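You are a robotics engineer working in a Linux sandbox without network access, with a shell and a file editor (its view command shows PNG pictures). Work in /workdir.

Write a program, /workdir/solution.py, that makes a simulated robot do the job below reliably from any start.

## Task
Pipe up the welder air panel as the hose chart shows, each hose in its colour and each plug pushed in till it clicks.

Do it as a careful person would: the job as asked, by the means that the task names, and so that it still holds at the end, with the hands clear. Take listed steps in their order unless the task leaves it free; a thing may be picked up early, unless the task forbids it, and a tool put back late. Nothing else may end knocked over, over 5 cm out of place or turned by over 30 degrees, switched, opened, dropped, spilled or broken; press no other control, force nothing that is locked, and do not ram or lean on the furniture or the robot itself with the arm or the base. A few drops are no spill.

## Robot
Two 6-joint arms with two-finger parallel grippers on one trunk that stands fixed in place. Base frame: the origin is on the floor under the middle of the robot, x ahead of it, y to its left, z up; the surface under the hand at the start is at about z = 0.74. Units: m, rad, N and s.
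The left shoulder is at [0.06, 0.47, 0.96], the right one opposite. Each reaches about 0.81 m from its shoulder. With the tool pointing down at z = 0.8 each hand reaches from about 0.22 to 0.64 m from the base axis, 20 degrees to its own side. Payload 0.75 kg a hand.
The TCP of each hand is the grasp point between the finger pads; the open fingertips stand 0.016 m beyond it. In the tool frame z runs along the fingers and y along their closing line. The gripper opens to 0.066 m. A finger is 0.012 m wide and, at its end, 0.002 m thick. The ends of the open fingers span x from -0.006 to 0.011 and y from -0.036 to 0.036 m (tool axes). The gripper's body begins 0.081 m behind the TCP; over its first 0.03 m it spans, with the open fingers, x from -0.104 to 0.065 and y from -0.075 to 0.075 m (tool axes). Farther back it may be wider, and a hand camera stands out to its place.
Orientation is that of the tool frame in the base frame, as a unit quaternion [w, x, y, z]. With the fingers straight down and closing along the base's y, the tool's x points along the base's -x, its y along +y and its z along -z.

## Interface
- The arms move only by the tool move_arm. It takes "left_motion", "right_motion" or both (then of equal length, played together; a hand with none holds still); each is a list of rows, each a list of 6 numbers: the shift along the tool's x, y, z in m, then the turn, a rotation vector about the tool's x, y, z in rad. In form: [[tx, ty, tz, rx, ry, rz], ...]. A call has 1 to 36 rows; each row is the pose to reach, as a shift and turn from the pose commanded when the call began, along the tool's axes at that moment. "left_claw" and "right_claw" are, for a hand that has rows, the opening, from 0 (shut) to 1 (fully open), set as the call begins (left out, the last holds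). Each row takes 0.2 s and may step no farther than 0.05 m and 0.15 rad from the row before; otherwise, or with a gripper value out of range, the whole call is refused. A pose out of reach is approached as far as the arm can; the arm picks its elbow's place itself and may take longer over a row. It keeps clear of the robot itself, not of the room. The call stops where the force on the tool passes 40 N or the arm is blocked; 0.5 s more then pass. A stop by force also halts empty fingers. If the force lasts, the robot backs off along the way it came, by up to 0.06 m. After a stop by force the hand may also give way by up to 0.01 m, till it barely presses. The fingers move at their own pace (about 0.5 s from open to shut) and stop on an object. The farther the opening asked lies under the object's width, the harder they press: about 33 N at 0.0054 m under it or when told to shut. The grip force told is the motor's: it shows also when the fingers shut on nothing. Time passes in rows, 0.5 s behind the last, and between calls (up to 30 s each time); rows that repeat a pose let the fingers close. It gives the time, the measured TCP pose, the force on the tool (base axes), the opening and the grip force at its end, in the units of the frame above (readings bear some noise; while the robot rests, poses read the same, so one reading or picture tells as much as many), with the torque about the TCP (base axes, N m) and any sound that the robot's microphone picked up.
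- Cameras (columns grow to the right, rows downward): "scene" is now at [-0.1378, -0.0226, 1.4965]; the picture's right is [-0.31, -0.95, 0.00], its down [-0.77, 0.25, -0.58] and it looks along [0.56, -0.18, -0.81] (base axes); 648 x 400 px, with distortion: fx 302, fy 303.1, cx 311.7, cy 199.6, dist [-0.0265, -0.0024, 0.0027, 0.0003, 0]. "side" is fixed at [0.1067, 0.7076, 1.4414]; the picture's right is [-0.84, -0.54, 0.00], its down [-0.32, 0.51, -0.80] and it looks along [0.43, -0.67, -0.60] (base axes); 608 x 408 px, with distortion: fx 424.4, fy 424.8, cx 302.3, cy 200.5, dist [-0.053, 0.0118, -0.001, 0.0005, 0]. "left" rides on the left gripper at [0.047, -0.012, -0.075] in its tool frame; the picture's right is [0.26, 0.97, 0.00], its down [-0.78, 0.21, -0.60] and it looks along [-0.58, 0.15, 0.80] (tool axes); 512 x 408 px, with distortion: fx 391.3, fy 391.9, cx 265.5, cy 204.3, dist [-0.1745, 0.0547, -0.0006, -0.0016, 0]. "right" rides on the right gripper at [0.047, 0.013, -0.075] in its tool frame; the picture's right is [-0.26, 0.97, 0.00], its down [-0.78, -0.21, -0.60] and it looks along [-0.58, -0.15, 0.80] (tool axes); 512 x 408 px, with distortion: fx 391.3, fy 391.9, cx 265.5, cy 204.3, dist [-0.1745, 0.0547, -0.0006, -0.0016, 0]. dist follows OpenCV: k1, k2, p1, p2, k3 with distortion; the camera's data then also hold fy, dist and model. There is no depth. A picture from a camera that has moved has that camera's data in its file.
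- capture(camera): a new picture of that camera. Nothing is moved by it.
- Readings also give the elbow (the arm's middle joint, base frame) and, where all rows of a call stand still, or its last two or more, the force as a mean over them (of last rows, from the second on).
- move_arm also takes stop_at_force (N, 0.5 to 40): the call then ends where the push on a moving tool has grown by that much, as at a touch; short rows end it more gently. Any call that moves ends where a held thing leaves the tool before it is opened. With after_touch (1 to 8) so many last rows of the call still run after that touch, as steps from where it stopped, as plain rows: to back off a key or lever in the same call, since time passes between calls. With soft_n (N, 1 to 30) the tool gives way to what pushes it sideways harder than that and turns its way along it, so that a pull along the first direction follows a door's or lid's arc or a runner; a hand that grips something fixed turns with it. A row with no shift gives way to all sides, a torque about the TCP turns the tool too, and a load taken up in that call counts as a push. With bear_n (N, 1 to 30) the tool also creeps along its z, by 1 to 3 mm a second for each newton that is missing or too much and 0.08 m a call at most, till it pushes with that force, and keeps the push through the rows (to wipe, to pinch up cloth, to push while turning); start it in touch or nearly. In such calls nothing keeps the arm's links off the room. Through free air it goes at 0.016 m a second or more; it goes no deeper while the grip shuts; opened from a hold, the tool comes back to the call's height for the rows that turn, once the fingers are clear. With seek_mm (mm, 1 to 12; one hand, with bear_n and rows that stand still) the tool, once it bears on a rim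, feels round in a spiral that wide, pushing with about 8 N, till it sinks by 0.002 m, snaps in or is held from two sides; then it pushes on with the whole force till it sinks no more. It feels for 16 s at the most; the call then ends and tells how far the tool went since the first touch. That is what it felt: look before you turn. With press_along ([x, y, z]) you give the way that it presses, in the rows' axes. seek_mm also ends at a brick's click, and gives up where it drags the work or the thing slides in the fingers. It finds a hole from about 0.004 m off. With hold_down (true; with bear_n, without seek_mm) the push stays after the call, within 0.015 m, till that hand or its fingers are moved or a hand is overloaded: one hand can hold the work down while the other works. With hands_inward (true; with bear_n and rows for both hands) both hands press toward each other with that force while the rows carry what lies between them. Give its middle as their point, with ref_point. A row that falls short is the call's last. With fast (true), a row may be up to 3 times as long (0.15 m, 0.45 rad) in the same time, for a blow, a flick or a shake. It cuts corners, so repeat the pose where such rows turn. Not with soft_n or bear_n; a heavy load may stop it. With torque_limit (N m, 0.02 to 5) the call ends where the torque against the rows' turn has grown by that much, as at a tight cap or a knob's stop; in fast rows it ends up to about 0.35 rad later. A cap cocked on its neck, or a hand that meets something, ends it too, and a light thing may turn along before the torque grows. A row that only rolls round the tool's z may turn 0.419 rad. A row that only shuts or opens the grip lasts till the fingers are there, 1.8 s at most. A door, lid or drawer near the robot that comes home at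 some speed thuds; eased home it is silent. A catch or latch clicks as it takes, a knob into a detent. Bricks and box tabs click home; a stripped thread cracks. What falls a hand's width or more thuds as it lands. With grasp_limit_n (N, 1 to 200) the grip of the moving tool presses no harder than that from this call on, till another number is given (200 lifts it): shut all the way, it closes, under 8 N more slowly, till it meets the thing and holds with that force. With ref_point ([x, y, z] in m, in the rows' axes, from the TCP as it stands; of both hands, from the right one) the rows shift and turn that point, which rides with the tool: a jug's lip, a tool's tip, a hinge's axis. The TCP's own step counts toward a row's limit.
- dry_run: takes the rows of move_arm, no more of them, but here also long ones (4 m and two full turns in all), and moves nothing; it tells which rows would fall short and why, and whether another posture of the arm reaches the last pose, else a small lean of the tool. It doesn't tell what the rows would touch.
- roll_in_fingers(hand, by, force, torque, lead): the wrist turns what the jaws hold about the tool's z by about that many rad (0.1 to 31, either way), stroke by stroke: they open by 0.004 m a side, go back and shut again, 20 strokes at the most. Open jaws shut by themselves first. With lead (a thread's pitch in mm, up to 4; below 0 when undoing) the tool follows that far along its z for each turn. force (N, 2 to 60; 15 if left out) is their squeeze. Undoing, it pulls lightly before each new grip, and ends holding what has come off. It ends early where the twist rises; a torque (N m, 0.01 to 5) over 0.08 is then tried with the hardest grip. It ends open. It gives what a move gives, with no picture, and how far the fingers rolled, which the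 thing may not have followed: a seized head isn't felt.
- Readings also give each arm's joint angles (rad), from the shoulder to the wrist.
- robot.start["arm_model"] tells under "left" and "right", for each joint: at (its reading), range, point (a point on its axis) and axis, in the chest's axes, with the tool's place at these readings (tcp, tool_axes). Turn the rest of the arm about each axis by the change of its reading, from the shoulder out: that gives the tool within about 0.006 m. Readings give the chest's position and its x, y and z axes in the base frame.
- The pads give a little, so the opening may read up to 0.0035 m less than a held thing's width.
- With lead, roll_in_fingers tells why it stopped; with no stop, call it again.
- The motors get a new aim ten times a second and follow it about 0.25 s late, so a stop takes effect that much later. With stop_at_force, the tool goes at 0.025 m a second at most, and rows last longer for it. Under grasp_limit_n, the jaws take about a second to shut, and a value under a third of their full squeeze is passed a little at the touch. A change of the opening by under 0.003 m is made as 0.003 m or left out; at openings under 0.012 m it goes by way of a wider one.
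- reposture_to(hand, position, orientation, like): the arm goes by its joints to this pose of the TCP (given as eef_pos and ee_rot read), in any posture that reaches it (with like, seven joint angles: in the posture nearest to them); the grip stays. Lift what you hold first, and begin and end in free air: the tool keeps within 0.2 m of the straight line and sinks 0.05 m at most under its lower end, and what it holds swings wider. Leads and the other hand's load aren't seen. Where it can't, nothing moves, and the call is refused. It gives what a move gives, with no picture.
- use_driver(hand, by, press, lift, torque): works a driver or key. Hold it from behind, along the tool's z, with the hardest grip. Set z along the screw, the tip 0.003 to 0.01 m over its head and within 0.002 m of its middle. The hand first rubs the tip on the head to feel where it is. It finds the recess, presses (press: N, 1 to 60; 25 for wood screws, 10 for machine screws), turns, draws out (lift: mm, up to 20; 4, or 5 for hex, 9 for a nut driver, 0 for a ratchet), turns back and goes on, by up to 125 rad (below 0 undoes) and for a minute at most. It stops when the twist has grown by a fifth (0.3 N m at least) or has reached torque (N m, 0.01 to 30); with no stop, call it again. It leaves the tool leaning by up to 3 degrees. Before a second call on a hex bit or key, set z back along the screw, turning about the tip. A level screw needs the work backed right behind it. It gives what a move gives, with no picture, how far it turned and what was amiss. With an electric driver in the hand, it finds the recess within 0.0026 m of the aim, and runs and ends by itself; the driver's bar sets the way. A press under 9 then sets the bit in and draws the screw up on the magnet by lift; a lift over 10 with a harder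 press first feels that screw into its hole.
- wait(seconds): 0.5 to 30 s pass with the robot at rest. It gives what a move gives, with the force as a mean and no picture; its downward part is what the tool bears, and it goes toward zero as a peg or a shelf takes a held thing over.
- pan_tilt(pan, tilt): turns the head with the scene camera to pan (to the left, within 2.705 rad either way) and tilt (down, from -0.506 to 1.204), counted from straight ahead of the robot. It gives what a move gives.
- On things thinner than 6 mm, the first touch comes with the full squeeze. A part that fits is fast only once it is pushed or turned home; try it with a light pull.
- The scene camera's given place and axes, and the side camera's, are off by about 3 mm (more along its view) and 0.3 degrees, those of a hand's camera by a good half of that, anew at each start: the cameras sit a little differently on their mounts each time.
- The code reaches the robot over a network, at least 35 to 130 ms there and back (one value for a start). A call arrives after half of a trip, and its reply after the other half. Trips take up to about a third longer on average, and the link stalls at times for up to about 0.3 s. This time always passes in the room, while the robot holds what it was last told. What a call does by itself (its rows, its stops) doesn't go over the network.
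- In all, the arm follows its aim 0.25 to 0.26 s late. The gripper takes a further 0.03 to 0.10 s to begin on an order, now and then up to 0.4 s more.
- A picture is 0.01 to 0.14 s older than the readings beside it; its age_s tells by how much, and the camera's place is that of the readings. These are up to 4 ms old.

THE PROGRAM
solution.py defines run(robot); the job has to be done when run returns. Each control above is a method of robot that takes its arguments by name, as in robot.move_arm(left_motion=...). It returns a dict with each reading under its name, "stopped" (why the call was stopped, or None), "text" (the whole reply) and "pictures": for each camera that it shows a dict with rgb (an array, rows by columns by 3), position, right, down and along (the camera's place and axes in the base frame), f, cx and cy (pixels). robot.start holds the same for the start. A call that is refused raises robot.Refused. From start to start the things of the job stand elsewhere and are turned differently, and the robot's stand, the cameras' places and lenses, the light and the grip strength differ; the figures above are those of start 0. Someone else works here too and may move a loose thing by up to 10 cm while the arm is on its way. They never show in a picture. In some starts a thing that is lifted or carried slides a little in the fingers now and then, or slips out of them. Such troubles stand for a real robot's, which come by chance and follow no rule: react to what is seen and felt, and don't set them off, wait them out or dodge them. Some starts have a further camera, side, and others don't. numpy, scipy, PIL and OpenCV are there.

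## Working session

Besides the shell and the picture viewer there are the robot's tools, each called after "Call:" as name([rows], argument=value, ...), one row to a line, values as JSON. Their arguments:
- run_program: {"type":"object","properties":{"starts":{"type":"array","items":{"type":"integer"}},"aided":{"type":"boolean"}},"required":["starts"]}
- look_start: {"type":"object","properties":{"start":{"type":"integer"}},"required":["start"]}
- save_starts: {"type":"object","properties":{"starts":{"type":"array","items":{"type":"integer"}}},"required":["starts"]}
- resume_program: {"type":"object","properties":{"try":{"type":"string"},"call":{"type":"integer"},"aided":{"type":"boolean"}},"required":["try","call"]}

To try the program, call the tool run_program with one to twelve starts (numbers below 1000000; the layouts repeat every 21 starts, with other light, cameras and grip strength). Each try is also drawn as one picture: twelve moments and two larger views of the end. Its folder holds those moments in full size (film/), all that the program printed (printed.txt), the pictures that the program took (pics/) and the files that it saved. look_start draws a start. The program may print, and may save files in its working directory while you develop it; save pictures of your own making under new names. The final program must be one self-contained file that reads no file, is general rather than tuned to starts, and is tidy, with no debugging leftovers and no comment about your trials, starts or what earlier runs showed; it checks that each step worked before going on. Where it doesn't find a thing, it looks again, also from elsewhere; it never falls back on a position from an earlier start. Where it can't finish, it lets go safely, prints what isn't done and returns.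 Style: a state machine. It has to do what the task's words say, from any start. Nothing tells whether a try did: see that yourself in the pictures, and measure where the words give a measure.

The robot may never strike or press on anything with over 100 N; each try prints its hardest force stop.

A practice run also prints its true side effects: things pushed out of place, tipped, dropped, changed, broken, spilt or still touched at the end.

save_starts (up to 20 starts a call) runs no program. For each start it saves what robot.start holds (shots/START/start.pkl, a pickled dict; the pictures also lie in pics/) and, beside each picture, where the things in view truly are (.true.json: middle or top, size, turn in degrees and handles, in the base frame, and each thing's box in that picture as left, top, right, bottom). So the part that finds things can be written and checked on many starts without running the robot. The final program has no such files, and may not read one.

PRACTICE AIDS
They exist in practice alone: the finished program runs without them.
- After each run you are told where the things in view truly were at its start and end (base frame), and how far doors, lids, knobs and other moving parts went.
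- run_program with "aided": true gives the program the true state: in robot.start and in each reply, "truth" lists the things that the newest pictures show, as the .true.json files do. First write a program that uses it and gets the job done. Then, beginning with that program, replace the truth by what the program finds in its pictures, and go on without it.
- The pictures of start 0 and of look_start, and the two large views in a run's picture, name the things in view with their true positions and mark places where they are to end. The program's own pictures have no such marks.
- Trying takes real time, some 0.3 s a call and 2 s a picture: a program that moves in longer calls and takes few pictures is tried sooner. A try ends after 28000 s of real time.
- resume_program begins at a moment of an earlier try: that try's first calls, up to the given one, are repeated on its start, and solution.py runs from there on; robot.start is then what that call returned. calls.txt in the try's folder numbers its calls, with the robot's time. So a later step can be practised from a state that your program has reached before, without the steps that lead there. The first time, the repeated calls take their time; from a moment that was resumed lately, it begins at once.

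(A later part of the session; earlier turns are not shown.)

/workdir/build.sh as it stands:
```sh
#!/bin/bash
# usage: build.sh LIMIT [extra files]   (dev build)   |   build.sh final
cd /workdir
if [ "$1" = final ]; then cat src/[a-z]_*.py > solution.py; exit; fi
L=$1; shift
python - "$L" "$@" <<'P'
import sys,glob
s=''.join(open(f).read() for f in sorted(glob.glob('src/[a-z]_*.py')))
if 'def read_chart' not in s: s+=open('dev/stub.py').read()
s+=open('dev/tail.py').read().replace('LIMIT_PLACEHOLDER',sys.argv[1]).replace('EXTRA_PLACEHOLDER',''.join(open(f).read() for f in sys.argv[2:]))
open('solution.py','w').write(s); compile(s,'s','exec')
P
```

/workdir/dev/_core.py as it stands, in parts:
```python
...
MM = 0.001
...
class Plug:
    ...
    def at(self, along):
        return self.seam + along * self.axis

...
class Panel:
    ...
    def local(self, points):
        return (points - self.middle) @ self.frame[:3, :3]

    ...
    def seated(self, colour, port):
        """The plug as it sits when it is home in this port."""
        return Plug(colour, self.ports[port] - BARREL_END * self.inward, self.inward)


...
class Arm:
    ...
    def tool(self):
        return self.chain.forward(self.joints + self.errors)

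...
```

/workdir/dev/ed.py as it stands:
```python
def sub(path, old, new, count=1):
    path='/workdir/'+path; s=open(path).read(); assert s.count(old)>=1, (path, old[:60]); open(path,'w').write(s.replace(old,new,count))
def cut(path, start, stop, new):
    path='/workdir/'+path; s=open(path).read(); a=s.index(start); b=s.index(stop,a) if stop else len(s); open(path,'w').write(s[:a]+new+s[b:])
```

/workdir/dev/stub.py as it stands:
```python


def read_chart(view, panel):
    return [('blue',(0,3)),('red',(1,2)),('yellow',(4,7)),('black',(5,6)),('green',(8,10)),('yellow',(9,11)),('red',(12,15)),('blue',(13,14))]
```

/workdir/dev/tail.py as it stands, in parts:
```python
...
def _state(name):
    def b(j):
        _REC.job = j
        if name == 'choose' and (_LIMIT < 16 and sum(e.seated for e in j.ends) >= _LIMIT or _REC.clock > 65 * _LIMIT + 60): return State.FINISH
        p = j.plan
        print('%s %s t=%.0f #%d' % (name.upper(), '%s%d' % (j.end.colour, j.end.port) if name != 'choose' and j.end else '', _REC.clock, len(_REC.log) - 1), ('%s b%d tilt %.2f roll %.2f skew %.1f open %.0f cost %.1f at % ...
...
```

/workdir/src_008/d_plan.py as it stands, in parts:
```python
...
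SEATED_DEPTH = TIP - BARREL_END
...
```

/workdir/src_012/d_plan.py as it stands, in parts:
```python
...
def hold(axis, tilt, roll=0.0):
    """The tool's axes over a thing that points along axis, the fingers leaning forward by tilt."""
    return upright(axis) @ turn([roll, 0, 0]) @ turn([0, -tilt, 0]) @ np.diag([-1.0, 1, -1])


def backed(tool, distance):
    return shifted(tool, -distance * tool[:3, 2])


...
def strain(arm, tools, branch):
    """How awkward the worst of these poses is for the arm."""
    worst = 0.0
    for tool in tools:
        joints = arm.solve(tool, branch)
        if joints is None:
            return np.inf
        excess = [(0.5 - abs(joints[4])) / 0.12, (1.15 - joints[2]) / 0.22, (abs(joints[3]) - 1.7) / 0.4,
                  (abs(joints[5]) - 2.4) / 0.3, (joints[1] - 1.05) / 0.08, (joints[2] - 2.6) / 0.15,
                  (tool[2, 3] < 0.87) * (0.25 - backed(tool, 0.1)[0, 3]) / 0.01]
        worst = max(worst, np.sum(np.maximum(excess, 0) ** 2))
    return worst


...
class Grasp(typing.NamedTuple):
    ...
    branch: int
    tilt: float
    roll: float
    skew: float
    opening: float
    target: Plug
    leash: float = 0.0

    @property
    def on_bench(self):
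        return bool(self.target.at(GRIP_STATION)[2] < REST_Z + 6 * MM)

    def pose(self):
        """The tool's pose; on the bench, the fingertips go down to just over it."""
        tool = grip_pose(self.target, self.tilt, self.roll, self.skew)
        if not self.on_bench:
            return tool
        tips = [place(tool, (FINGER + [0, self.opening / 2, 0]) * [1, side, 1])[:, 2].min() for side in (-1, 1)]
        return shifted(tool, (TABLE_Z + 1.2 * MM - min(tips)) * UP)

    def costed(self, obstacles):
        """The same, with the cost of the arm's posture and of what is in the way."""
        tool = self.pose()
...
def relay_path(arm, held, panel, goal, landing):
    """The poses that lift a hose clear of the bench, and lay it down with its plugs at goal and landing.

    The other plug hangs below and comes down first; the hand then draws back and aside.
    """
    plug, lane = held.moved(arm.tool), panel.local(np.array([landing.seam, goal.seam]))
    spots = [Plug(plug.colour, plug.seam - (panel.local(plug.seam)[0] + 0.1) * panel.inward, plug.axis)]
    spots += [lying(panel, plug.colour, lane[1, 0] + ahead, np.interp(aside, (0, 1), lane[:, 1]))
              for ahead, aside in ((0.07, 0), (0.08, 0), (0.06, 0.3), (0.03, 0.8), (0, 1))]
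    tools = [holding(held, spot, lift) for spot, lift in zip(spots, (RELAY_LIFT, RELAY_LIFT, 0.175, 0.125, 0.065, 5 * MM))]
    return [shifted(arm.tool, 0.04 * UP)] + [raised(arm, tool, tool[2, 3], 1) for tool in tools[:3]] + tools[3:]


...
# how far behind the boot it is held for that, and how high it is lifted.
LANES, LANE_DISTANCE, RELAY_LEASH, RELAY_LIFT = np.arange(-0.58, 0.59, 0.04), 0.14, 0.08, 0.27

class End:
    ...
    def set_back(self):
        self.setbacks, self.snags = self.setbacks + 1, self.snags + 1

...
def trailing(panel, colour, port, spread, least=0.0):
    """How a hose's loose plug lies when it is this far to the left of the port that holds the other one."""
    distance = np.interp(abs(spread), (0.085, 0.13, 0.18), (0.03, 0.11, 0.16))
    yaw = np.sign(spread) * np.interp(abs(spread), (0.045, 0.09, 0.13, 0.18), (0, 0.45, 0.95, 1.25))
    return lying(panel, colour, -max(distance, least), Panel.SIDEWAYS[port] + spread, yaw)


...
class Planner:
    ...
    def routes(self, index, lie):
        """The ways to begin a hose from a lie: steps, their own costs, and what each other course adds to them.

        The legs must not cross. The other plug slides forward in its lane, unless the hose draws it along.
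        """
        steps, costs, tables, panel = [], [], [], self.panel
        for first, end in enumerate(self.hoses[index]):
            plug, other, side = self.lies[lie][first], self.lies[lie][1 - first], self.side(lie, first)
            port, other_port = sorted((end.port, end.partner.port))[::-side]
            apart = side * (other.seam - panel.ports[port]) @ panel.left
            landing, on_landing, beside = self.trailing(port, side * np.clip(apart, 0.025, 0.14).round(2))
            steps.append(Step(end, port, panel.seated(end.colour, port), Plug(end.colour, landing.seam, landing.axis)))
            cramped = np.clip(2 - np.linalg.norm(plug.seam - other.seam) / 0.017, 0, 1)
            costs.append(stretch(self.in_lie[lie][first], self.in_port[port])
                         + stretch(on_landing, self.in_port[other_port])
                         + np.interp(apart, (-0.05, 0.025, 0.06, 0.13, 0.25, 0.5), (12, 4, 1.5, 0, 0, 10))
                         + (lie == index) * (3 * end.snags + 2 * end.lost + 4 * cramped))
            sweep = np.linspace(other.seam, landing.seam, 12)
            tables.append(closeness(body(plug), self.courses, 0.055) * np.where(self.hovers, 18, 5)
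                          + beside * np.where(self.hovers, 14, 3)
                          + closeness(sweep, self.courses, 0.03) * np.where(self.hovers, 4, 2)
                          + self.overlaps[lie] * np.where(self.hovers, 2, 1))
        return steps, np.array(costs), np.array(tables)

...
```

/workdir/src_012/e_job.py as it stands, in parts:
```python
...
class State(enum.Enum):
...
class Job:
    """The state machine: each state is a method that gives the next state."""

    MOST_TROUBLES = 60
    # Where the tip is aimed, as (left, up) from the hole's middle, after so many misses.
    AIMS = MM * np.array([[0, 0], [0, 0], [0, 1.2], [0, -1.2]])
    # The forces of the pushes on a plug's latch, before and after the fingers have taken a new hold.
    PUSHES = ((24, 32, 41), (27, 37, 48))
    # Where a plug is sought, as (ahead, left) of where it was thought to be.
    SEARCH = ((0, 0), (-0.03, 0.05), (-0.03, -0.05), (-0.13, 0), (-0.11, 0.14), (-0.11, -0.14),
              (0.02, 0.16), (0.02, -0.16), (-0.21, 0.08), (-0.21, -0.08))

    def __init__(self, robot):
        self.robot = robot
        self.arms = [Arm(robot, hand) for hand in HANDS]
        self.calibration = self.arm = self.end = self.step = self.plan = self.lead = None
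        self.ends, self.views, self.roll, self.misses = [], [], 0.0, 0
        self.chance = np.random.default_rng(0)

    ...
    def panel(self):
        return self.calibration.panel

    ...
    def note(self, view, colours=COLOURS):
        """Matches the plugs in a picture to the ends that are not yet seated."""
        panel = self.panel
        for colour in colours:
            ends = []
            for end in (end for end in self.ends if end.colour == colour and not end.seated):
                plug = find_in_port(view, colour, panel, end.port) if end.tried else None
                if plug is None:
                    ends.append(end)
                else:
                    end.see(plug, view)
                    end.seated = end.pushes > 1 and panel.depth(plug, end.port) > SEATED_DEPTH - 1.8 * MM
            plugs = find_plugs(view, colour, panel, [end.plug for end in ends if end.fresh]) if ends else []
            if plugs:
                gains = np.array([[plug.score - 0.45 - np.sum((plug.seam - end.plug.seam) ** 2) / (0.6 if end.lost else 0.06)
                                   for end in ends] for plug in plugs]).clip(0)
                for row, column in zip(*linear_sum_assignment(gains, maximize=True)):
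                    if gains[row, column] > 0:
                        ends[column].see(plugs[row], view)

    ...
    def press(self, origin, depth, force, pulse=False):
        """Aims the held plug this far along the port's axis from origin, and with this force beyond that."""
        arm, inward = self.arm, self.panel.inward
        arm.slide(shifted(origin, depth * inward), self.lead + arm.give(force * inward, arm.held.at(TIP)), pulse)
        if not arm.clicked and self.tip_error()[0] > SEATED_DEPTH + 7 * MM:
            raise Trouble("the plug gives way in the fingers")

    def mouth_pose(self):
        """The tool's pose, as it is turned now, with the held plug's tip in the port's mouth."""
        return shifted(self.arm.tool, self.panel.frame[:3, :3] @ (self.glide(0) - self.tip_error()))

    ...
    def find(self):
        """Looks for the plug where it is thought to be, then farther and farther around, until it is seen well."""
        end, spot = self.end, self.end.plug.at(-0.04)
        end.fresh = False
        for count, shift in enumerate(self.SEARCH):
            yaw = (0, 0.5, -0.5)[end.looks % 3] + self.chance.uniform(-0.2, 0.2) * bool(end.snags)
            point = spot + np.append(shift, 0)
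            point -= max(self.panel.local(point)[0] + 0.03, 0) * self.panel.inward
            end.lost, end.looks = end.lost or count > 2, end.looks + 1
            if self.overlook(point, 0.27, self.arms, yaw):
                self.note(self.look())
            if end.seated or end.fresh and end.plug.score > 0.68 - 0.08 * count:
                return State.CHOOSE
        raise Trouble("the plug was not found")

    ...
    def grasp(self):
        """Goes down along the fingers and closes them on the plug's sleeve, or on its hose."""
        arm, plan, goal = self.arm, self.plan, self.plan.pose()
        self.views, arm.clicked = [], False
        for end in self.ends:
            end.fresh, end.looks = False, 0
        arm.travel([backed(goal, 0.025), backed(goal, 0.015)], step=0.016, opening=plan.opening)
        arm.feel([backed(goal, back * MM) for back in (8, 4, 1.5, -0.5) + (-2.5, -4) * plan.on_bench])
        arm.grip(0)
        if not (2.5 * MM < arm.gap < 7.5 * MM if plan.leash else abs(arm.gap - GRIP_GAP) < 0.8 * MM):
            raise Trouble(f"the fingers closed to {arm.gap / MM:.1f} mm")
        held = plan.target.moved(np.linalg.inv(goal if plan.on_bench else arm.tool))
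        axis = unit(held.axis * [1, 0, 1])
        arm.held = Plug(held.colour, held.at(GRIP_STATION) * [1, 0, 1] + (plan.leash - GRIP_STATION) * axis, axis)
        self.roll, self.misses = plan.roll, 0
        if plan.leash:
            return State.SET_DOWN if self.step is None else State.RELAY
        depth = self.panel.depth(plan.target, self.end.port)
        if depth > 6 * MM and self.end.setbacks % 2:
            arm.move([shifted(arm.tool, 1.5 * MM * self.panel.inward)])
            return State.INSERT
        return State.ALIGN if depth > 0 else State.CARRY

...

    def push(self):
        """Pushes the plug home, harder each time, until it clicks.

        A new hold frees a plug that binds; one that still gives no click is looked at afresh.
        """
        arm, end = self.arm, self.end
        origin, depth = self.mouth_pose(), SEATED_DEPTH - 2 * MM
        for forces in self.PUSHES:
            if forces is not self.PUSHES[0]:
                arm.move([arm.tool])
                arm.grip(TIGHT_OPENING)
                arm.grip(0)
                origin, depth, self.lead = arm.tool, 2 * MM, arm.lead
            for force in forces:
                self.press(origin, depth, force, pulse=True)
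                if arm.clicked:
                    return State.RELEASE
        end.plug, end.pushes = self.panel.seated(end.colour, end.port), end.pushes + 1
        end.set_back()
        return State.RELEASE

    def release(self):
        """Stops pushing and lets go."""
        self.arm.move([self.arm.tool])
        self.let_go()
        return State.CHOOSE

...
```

View /workdir/pics/a.png

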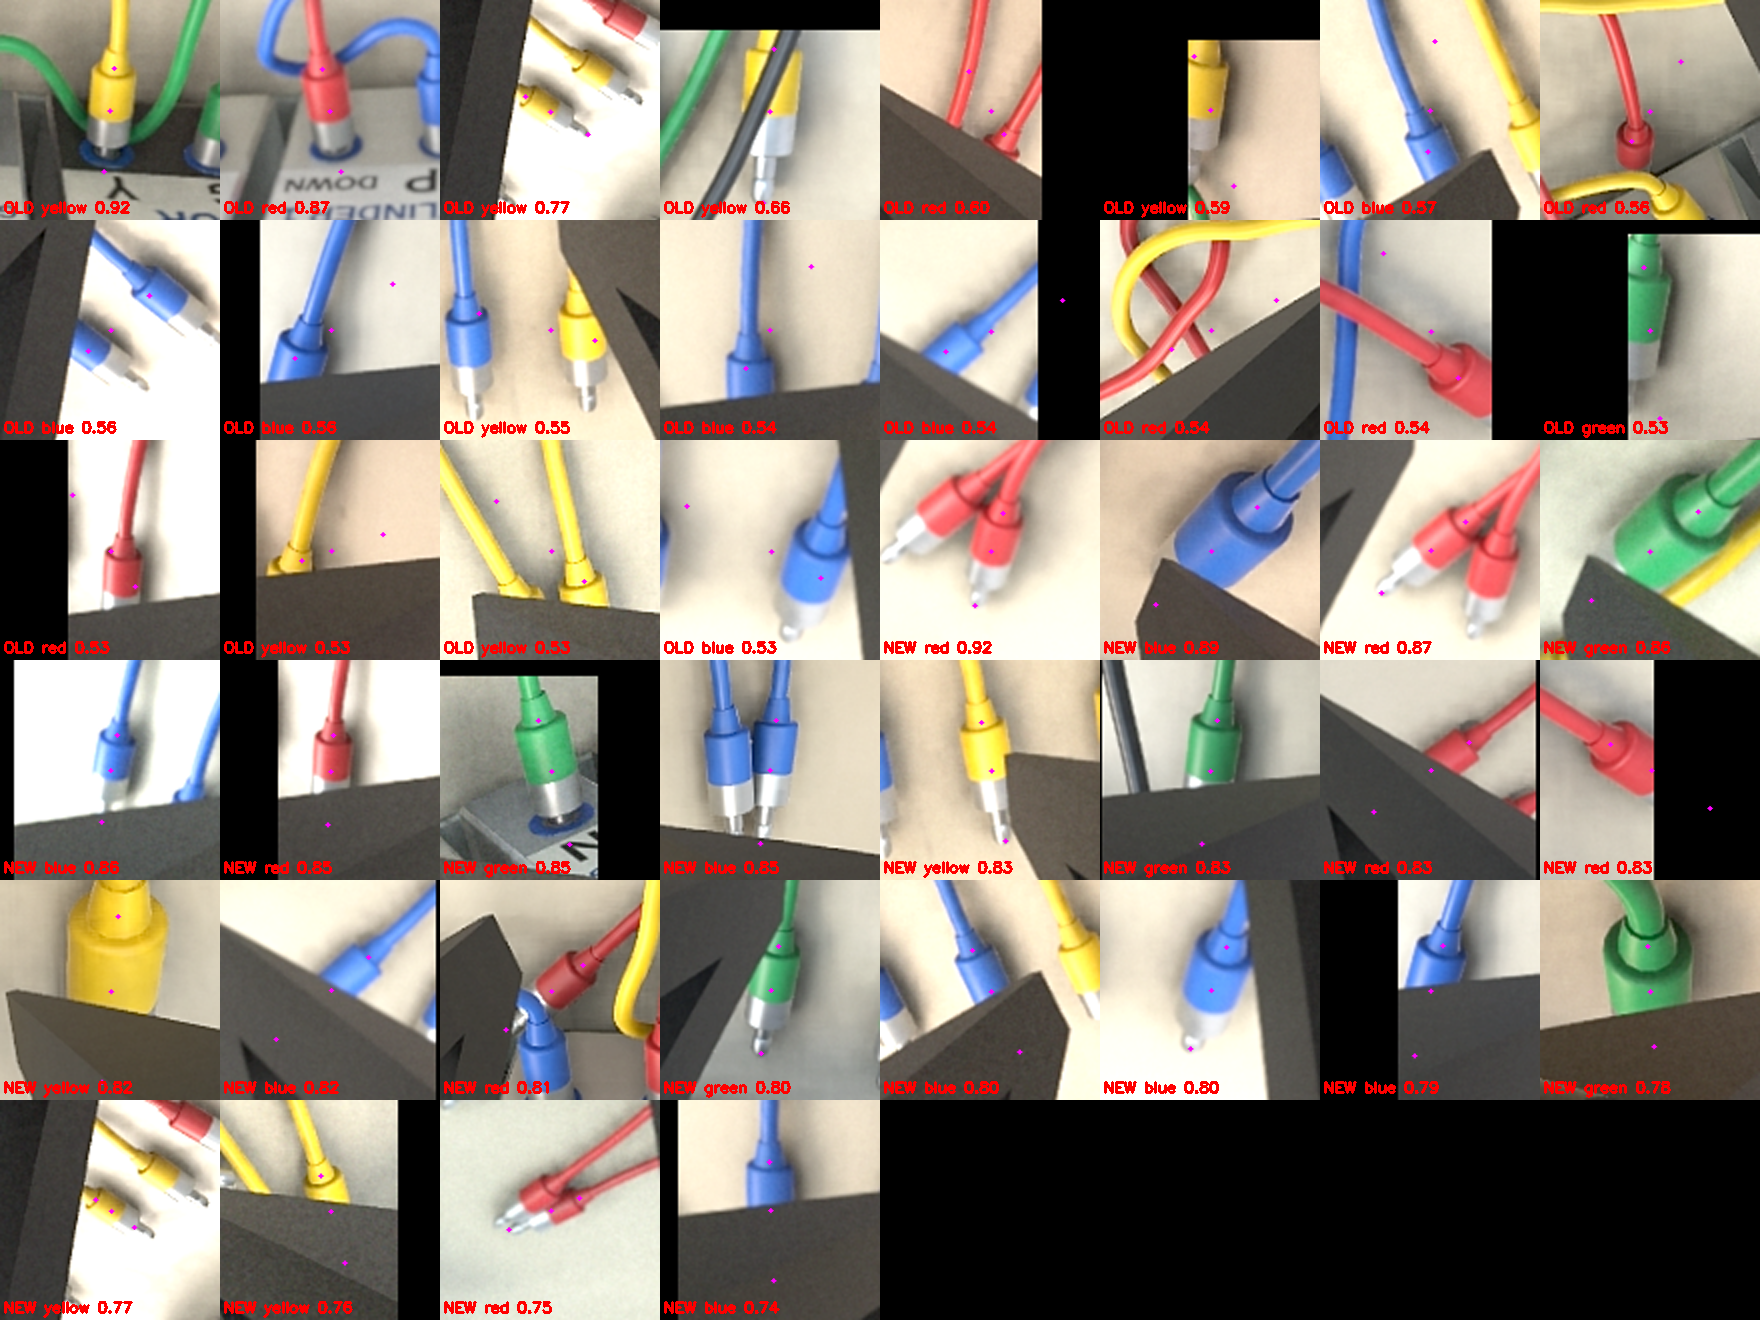

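```bash
cd /workdir/dev; cat > q4.py <<'E'
from ed import *
J='src/e_job.py'; P='src/d_plan.py'
sub(J,'2.5 * MM < arm.gap < 7.5 * MM','MM < arm.gap < 7.5 * MM')
sub(J,'''    # The forces of the pushes on a plug's latch, before and after the fingers have taken a new hold.
''','''    # The forces of the pushes on a plug's latch: with the first hold, and with later ones.
''')
cut(J,'    def push(self):','    def release(self):','''    def push(self):
        """Pushes the plug home, harder each time, until it clicks; one that gives no click is taken anew."""
        arm, end, origin = self.arm, self.end, self.mouth_pose()
        for force in self.PUSHES[end.pushes > 0]:
            self.press(origin, SEATED_DEPTH - 2 * MM, force, pulse=True)
            if arm.clicked:
                return State.RELEASE
        end.plug, end.pushes = self.panel.seated(end.colour, end.port), end.pushes + 1
        end.set_back()
        return State.RELEASE

''')
sub(J,'''np.sum((plug.seam - end.plug.seam) ** 2)''','''np.sum((plug.seam - end.expected.seam) ** 2)''')
sub(J,'''end, spot = self.end, self.end.plug.at(-0.04)''','''end, spot = self.end, self.end.expected.at(-0.04)''')
sub(J,'''            point -= max(self.panel.local(point)[0] + 0.03, 0) * self.panel.inward
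''','''            point[0] = np.clip(point[0], 0.33, self.panel.middle[0] - 0.03)
''')
sub(J,'''(0.02, 0.16), (0.02, -0.16), (-0.21, 0.08), (-0.21, -0.08))''','''(0.02, 0.16), (0.02, -0.16), (-0.06, 0.28), (-0.06, -0.28))''')
sub(P,'''    @property
    def waiting(self):''','''    @property
    def expected(self):
        """Where to look for its plug: a lost one lies near the hose's other plug."""
        return self.partner.plug if self.lost and not self.partner.lost else self.plug

    @property
    def waiting(self):''')
sub(P,'''                  (tool[2, 3] < 0.87) * (0.25 - backed(tool, 0.1)[0, 3]) / 0.01]
''','''                  (tool[2, 3] < 0.87) * (0.25 - backed(tool, 0.1)[0, 3]) / 0.01, (0.24 - tool[0, 3]) / 0.01]
''')
sub(P,'np.arange(-0.58, 0.59, 0.04)','np.arange(-0.5, 0.51, 0.04)')
sub(P,'''np.interp(aside, (0, 1), lane[:, 1]))
              for ahead, aside in ((0.07, 0), (0.08, 0), (0.06, 0.3), (0.03, 0.8), (0, 1))]''','''lane[0, 1] + aside * (lane[1, 1] - lane[0, 1]))
              for ahead, aside in ((0.07, -0.5), (0.08, -0.5), (0.06, 0.1), (0.03, 1), (0, 1.1))]''')
sub(P,'''    distance = np.interp(abs(spread), (0.085, 0.13, 0.18), (0.03, 0.11, 0.16))
    yaw = np.sign(spread) * np.interp(abs(spread), (0.045, 0.09, 0.13, 0.18), (0, 0.45, 0.95, 1.25))
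''','''    distance = np.interp(abs(spread), (0.075, 0.135, 0.18), (0.028, 0.075, 0.15))
    yaw = np.sign(spread) * np.interp(abs(spread), (0.045, 0.1, 0.135, 0.18), (0, 0.52, 0.78, 1.2))
''')
sub(P,'np.clip(apart, 0.025, 0.14).round(2)','np.interp(apart, (0, 0.2), (0.04, 0.13)).round(2)')
sub('dev/tail.py','65 * _LIMIT + 60','85 * _LIMIT + 60')
E
python q4.py; cat o1.py | head -40; time python o1.py 2>&1 | tail -45
```

```text
from lib import *
import _core
def scene(s):
    st=pickle.load(open('/workdir/shots/%d/start.pkl'%s,'rb')); arms=[Arm(Fake(st),h) for h in HANDS]
    P=Panel(*find_panel(View(st['pictures']['scene']))); ends=[]
    rng=np.random.default_rng(s)
    for (c,ports),y in zip([('red',(1,2)),('blue',(0,3)),('yellow',(4,7)),('green',(8,10)),('black',(5,6)),('red',(12,15)),('yellow',(9,11)),('blue',(13,14))],np.arange(0.37,-0.4,-0.106)):
        a,b=(End(c,p,P) for p in ports); a.partner,b.partner=b,a; ends+=[a,b]; ax=heading(rng.normal()*0.2); m=np.array([rng.uniform(0.37,0.5),P.middle[1]+y+rng.normal()*0.015,REST_Z])
        for e,sg in ((a,1),(b,-1)): e.plug=Plug(c,m+sg*0.024*upright(ax)[:,1],ax); e.lost=False
    return arms,P,ends
def play(s):
    arms,P,ends=scene(s); out=[]; t=time.time()
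    for k in range(16):
        if all(e.seated for e in ends): break
        pl=Planner(ends,P,arms); r=pl.next_step(); e=r.end; base=pl.order(tuple(range(len(pl.hoses))))[0]
        if r.port is None:
            out.append('%s%d>%d'%(e.colour[:3].upper(),min(e.port,e.partner.port),P.local((r.goal.seam+r.landing.seam)/2)[1]*1000)); e.plug,e.partner.plug=r.goal,r.landing; e.relays+=1; e.partner.relays+=1
        else:
            out.append('%s%d(%d)'%(e.colour[:3],r.port,P.local(r.landing.seam)[1]*1000)); e.seated=e.partner.seated=True
            for x in (e,e.partner): x.plug=P.seated(x.colour,x.port)
        if k==0 or r.port is not None and '>' in out[-2]: out[-1]+='[%.0f]'%base
    return '%d %.3f %s %.1fs'%(s,P.middle[1],' '.join(out),time.time()-t)
if __name__=='__main__':
    from multiprocessing import Pool
    for l in Pool(2).map(play,range(0,20)): print(l)
0 0.003 RED12>-499[100] BLU0>459 BLA5>259 GRE8>-20 gre10(-26)[38] yel7(130) yel9(-192) blu13(-355) bla6(192) red2(365) blu3(343) red12(-343) 9.6s
1 -0.001 RED1>419[82] RED12>-459 GRE8>-140 yel7(131)[30] blu3(293) bla5(-13) gre8(-120) yel9(-192) blu13(-355) red2(385) red12(-343) 8.4s
2 -0.099 RED1>459[86] RED12>-460 GRE8>-140 yel7(131)[43] blu3(293) bla5(-3) gre8(-120) yel9(-192) blu13(-355) red2(385) red12(-343) 8.9s
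3 0.001 RED1>419[85] RED12>-500 GRE8>-180 yel7(131)[36] blu3(283) bla5(-13) gre8(-140) yel9(-192) blu13(-365) red2(385) red12(-343) 9.0s
4 0.097 RED1>419[99] RED12>-460 GRE8>-180 yel7(121)[37] bla5(-13) gre8(-140) yel9(-192) blu13(-355) blu0(261) red12(-343) red2(385) 8.3s
5 -0.095 RED1>419[76] RED12>-459 GRE8>-140 yel7(141)[37] blu3(283) bla5(-13) gre8(-120) yel9(-192) blu13(-365) red2(385) red12(-343) 8.4s
6 -0.049 RED1>419[89] RED12>-460 GRE8>-140 yel7(131)[38] blu3(293) bla5(-13) gre8(-120) yel9(-193) blu13(-355) red2(385) red12(-343) 9.1s
7 0.049 RED1>419[86] RED12>-459 GRE8>-140 yel7(131)[33] bla5(-13) gre8(-120) yel9(-192) blu13(-355) blu0(251) red2(384) red12(-343) 8.8s
8 -0.099 RED1>419[100] RED12>-459 YEL4>179 GRE8>-180 yel7(141)[37] blu3(283) bla5(-13) gre8(-140) yel9(-192) blu13(-355) red2(385) red12(-343) 10.1s
9 -0.105 RED1>419[95] RED12>-420 BLA5>-60 GRE8>-180 yel7(130)[39] blu0(260) bla5(-13) gre8(-140) yel9(-192) blu13(-345) red2(385) red12(-343) 10.4s
10 -0.001 RED1>419[75] RED12>-459 GRE8>-180 yel7(141)[33] blu3(283) bla5(-13) gre8(-140) yel9(-192) blu13(-355) red2(384) red12(-343) 8.7s
11 0.001 RED12>-459[83] BLU0>459 BLA5>259 GRE8>-20 gre10(-26)[37] yel7(141) yel9(-192) blu13(-365) bla6(192) red2(364) red12(-343) blu3(343) 9.4s
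12 -0.095 RED1>419[99] RED12>-460 GRE8>-180 blu0(251)[40] yel7(131) bla5(-13) gre8(-140) yel9(-192) blu13(-355) red2(385) red12(-343) 9.5s
13 -0.095 RED1>419[83] RED12>-460 GRE8>-140 yel7(130)[42] blu3(293) bla5(-3) gre8(-120) yel9(-192) blu13(-345) red2(385) red12(-343) 9.0s
14 -0.092 RED1>459[86] RED12>-460 YEL9>-260 GRE8>-140 yel7(141)[39] blu3(293) bla5(-13) gre8(-120) yel9(-192) blu13(-355) red2(384) red12(-343) 10.6s
15 -0.001 RED1>419[96] RED12>-460 GRE8>-140 yel7(131)[35] blu3(293) bla5(-13) gre8(-120) yel9(-192) blu13(-355) red2(385) red12(-343) 8.8s
16 0.055 RED1>459[84] RED12>-460 GRE8>-140 yel7(121)[34] blu0(261) bla5(-3) gre8(-120) yel9(-192) blu13(-355) red2(385) red12(-343) 9.3s
17 -0.097 BLU0>459[91] YEL4>179 RED12>-499 GRE8>-140 BLA5>-60 red2(354)[38] yel7(141) bla5(-13) gre8(-120) yel9(-192) blu13(-365) blu3(343) red12(-343) 11.9s
18 0.045 RED1>419[85] RED12>-460 GRE8>-180 BLA5>-60 yel7(141)[34] bla5(-13) gre8(-140) yel9(-192) blu13(-355) blu3(293) red2(385) red12(-343) 9.5s
19 0.049 RED12>-500[87] BLU0>459 YEL4>219 GRE8>-100 bla5(6)[37] gre8(-110) yel9(-192) blu13(-365) yel7(151) red2(365) blu3(343) red12(-343) 9.3s
real	1m44.087s
user	3m7.441s
sys	0m2.082s
```

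```bash
cd /workdir; ./build.sh 16
```

```text
(no output)
```

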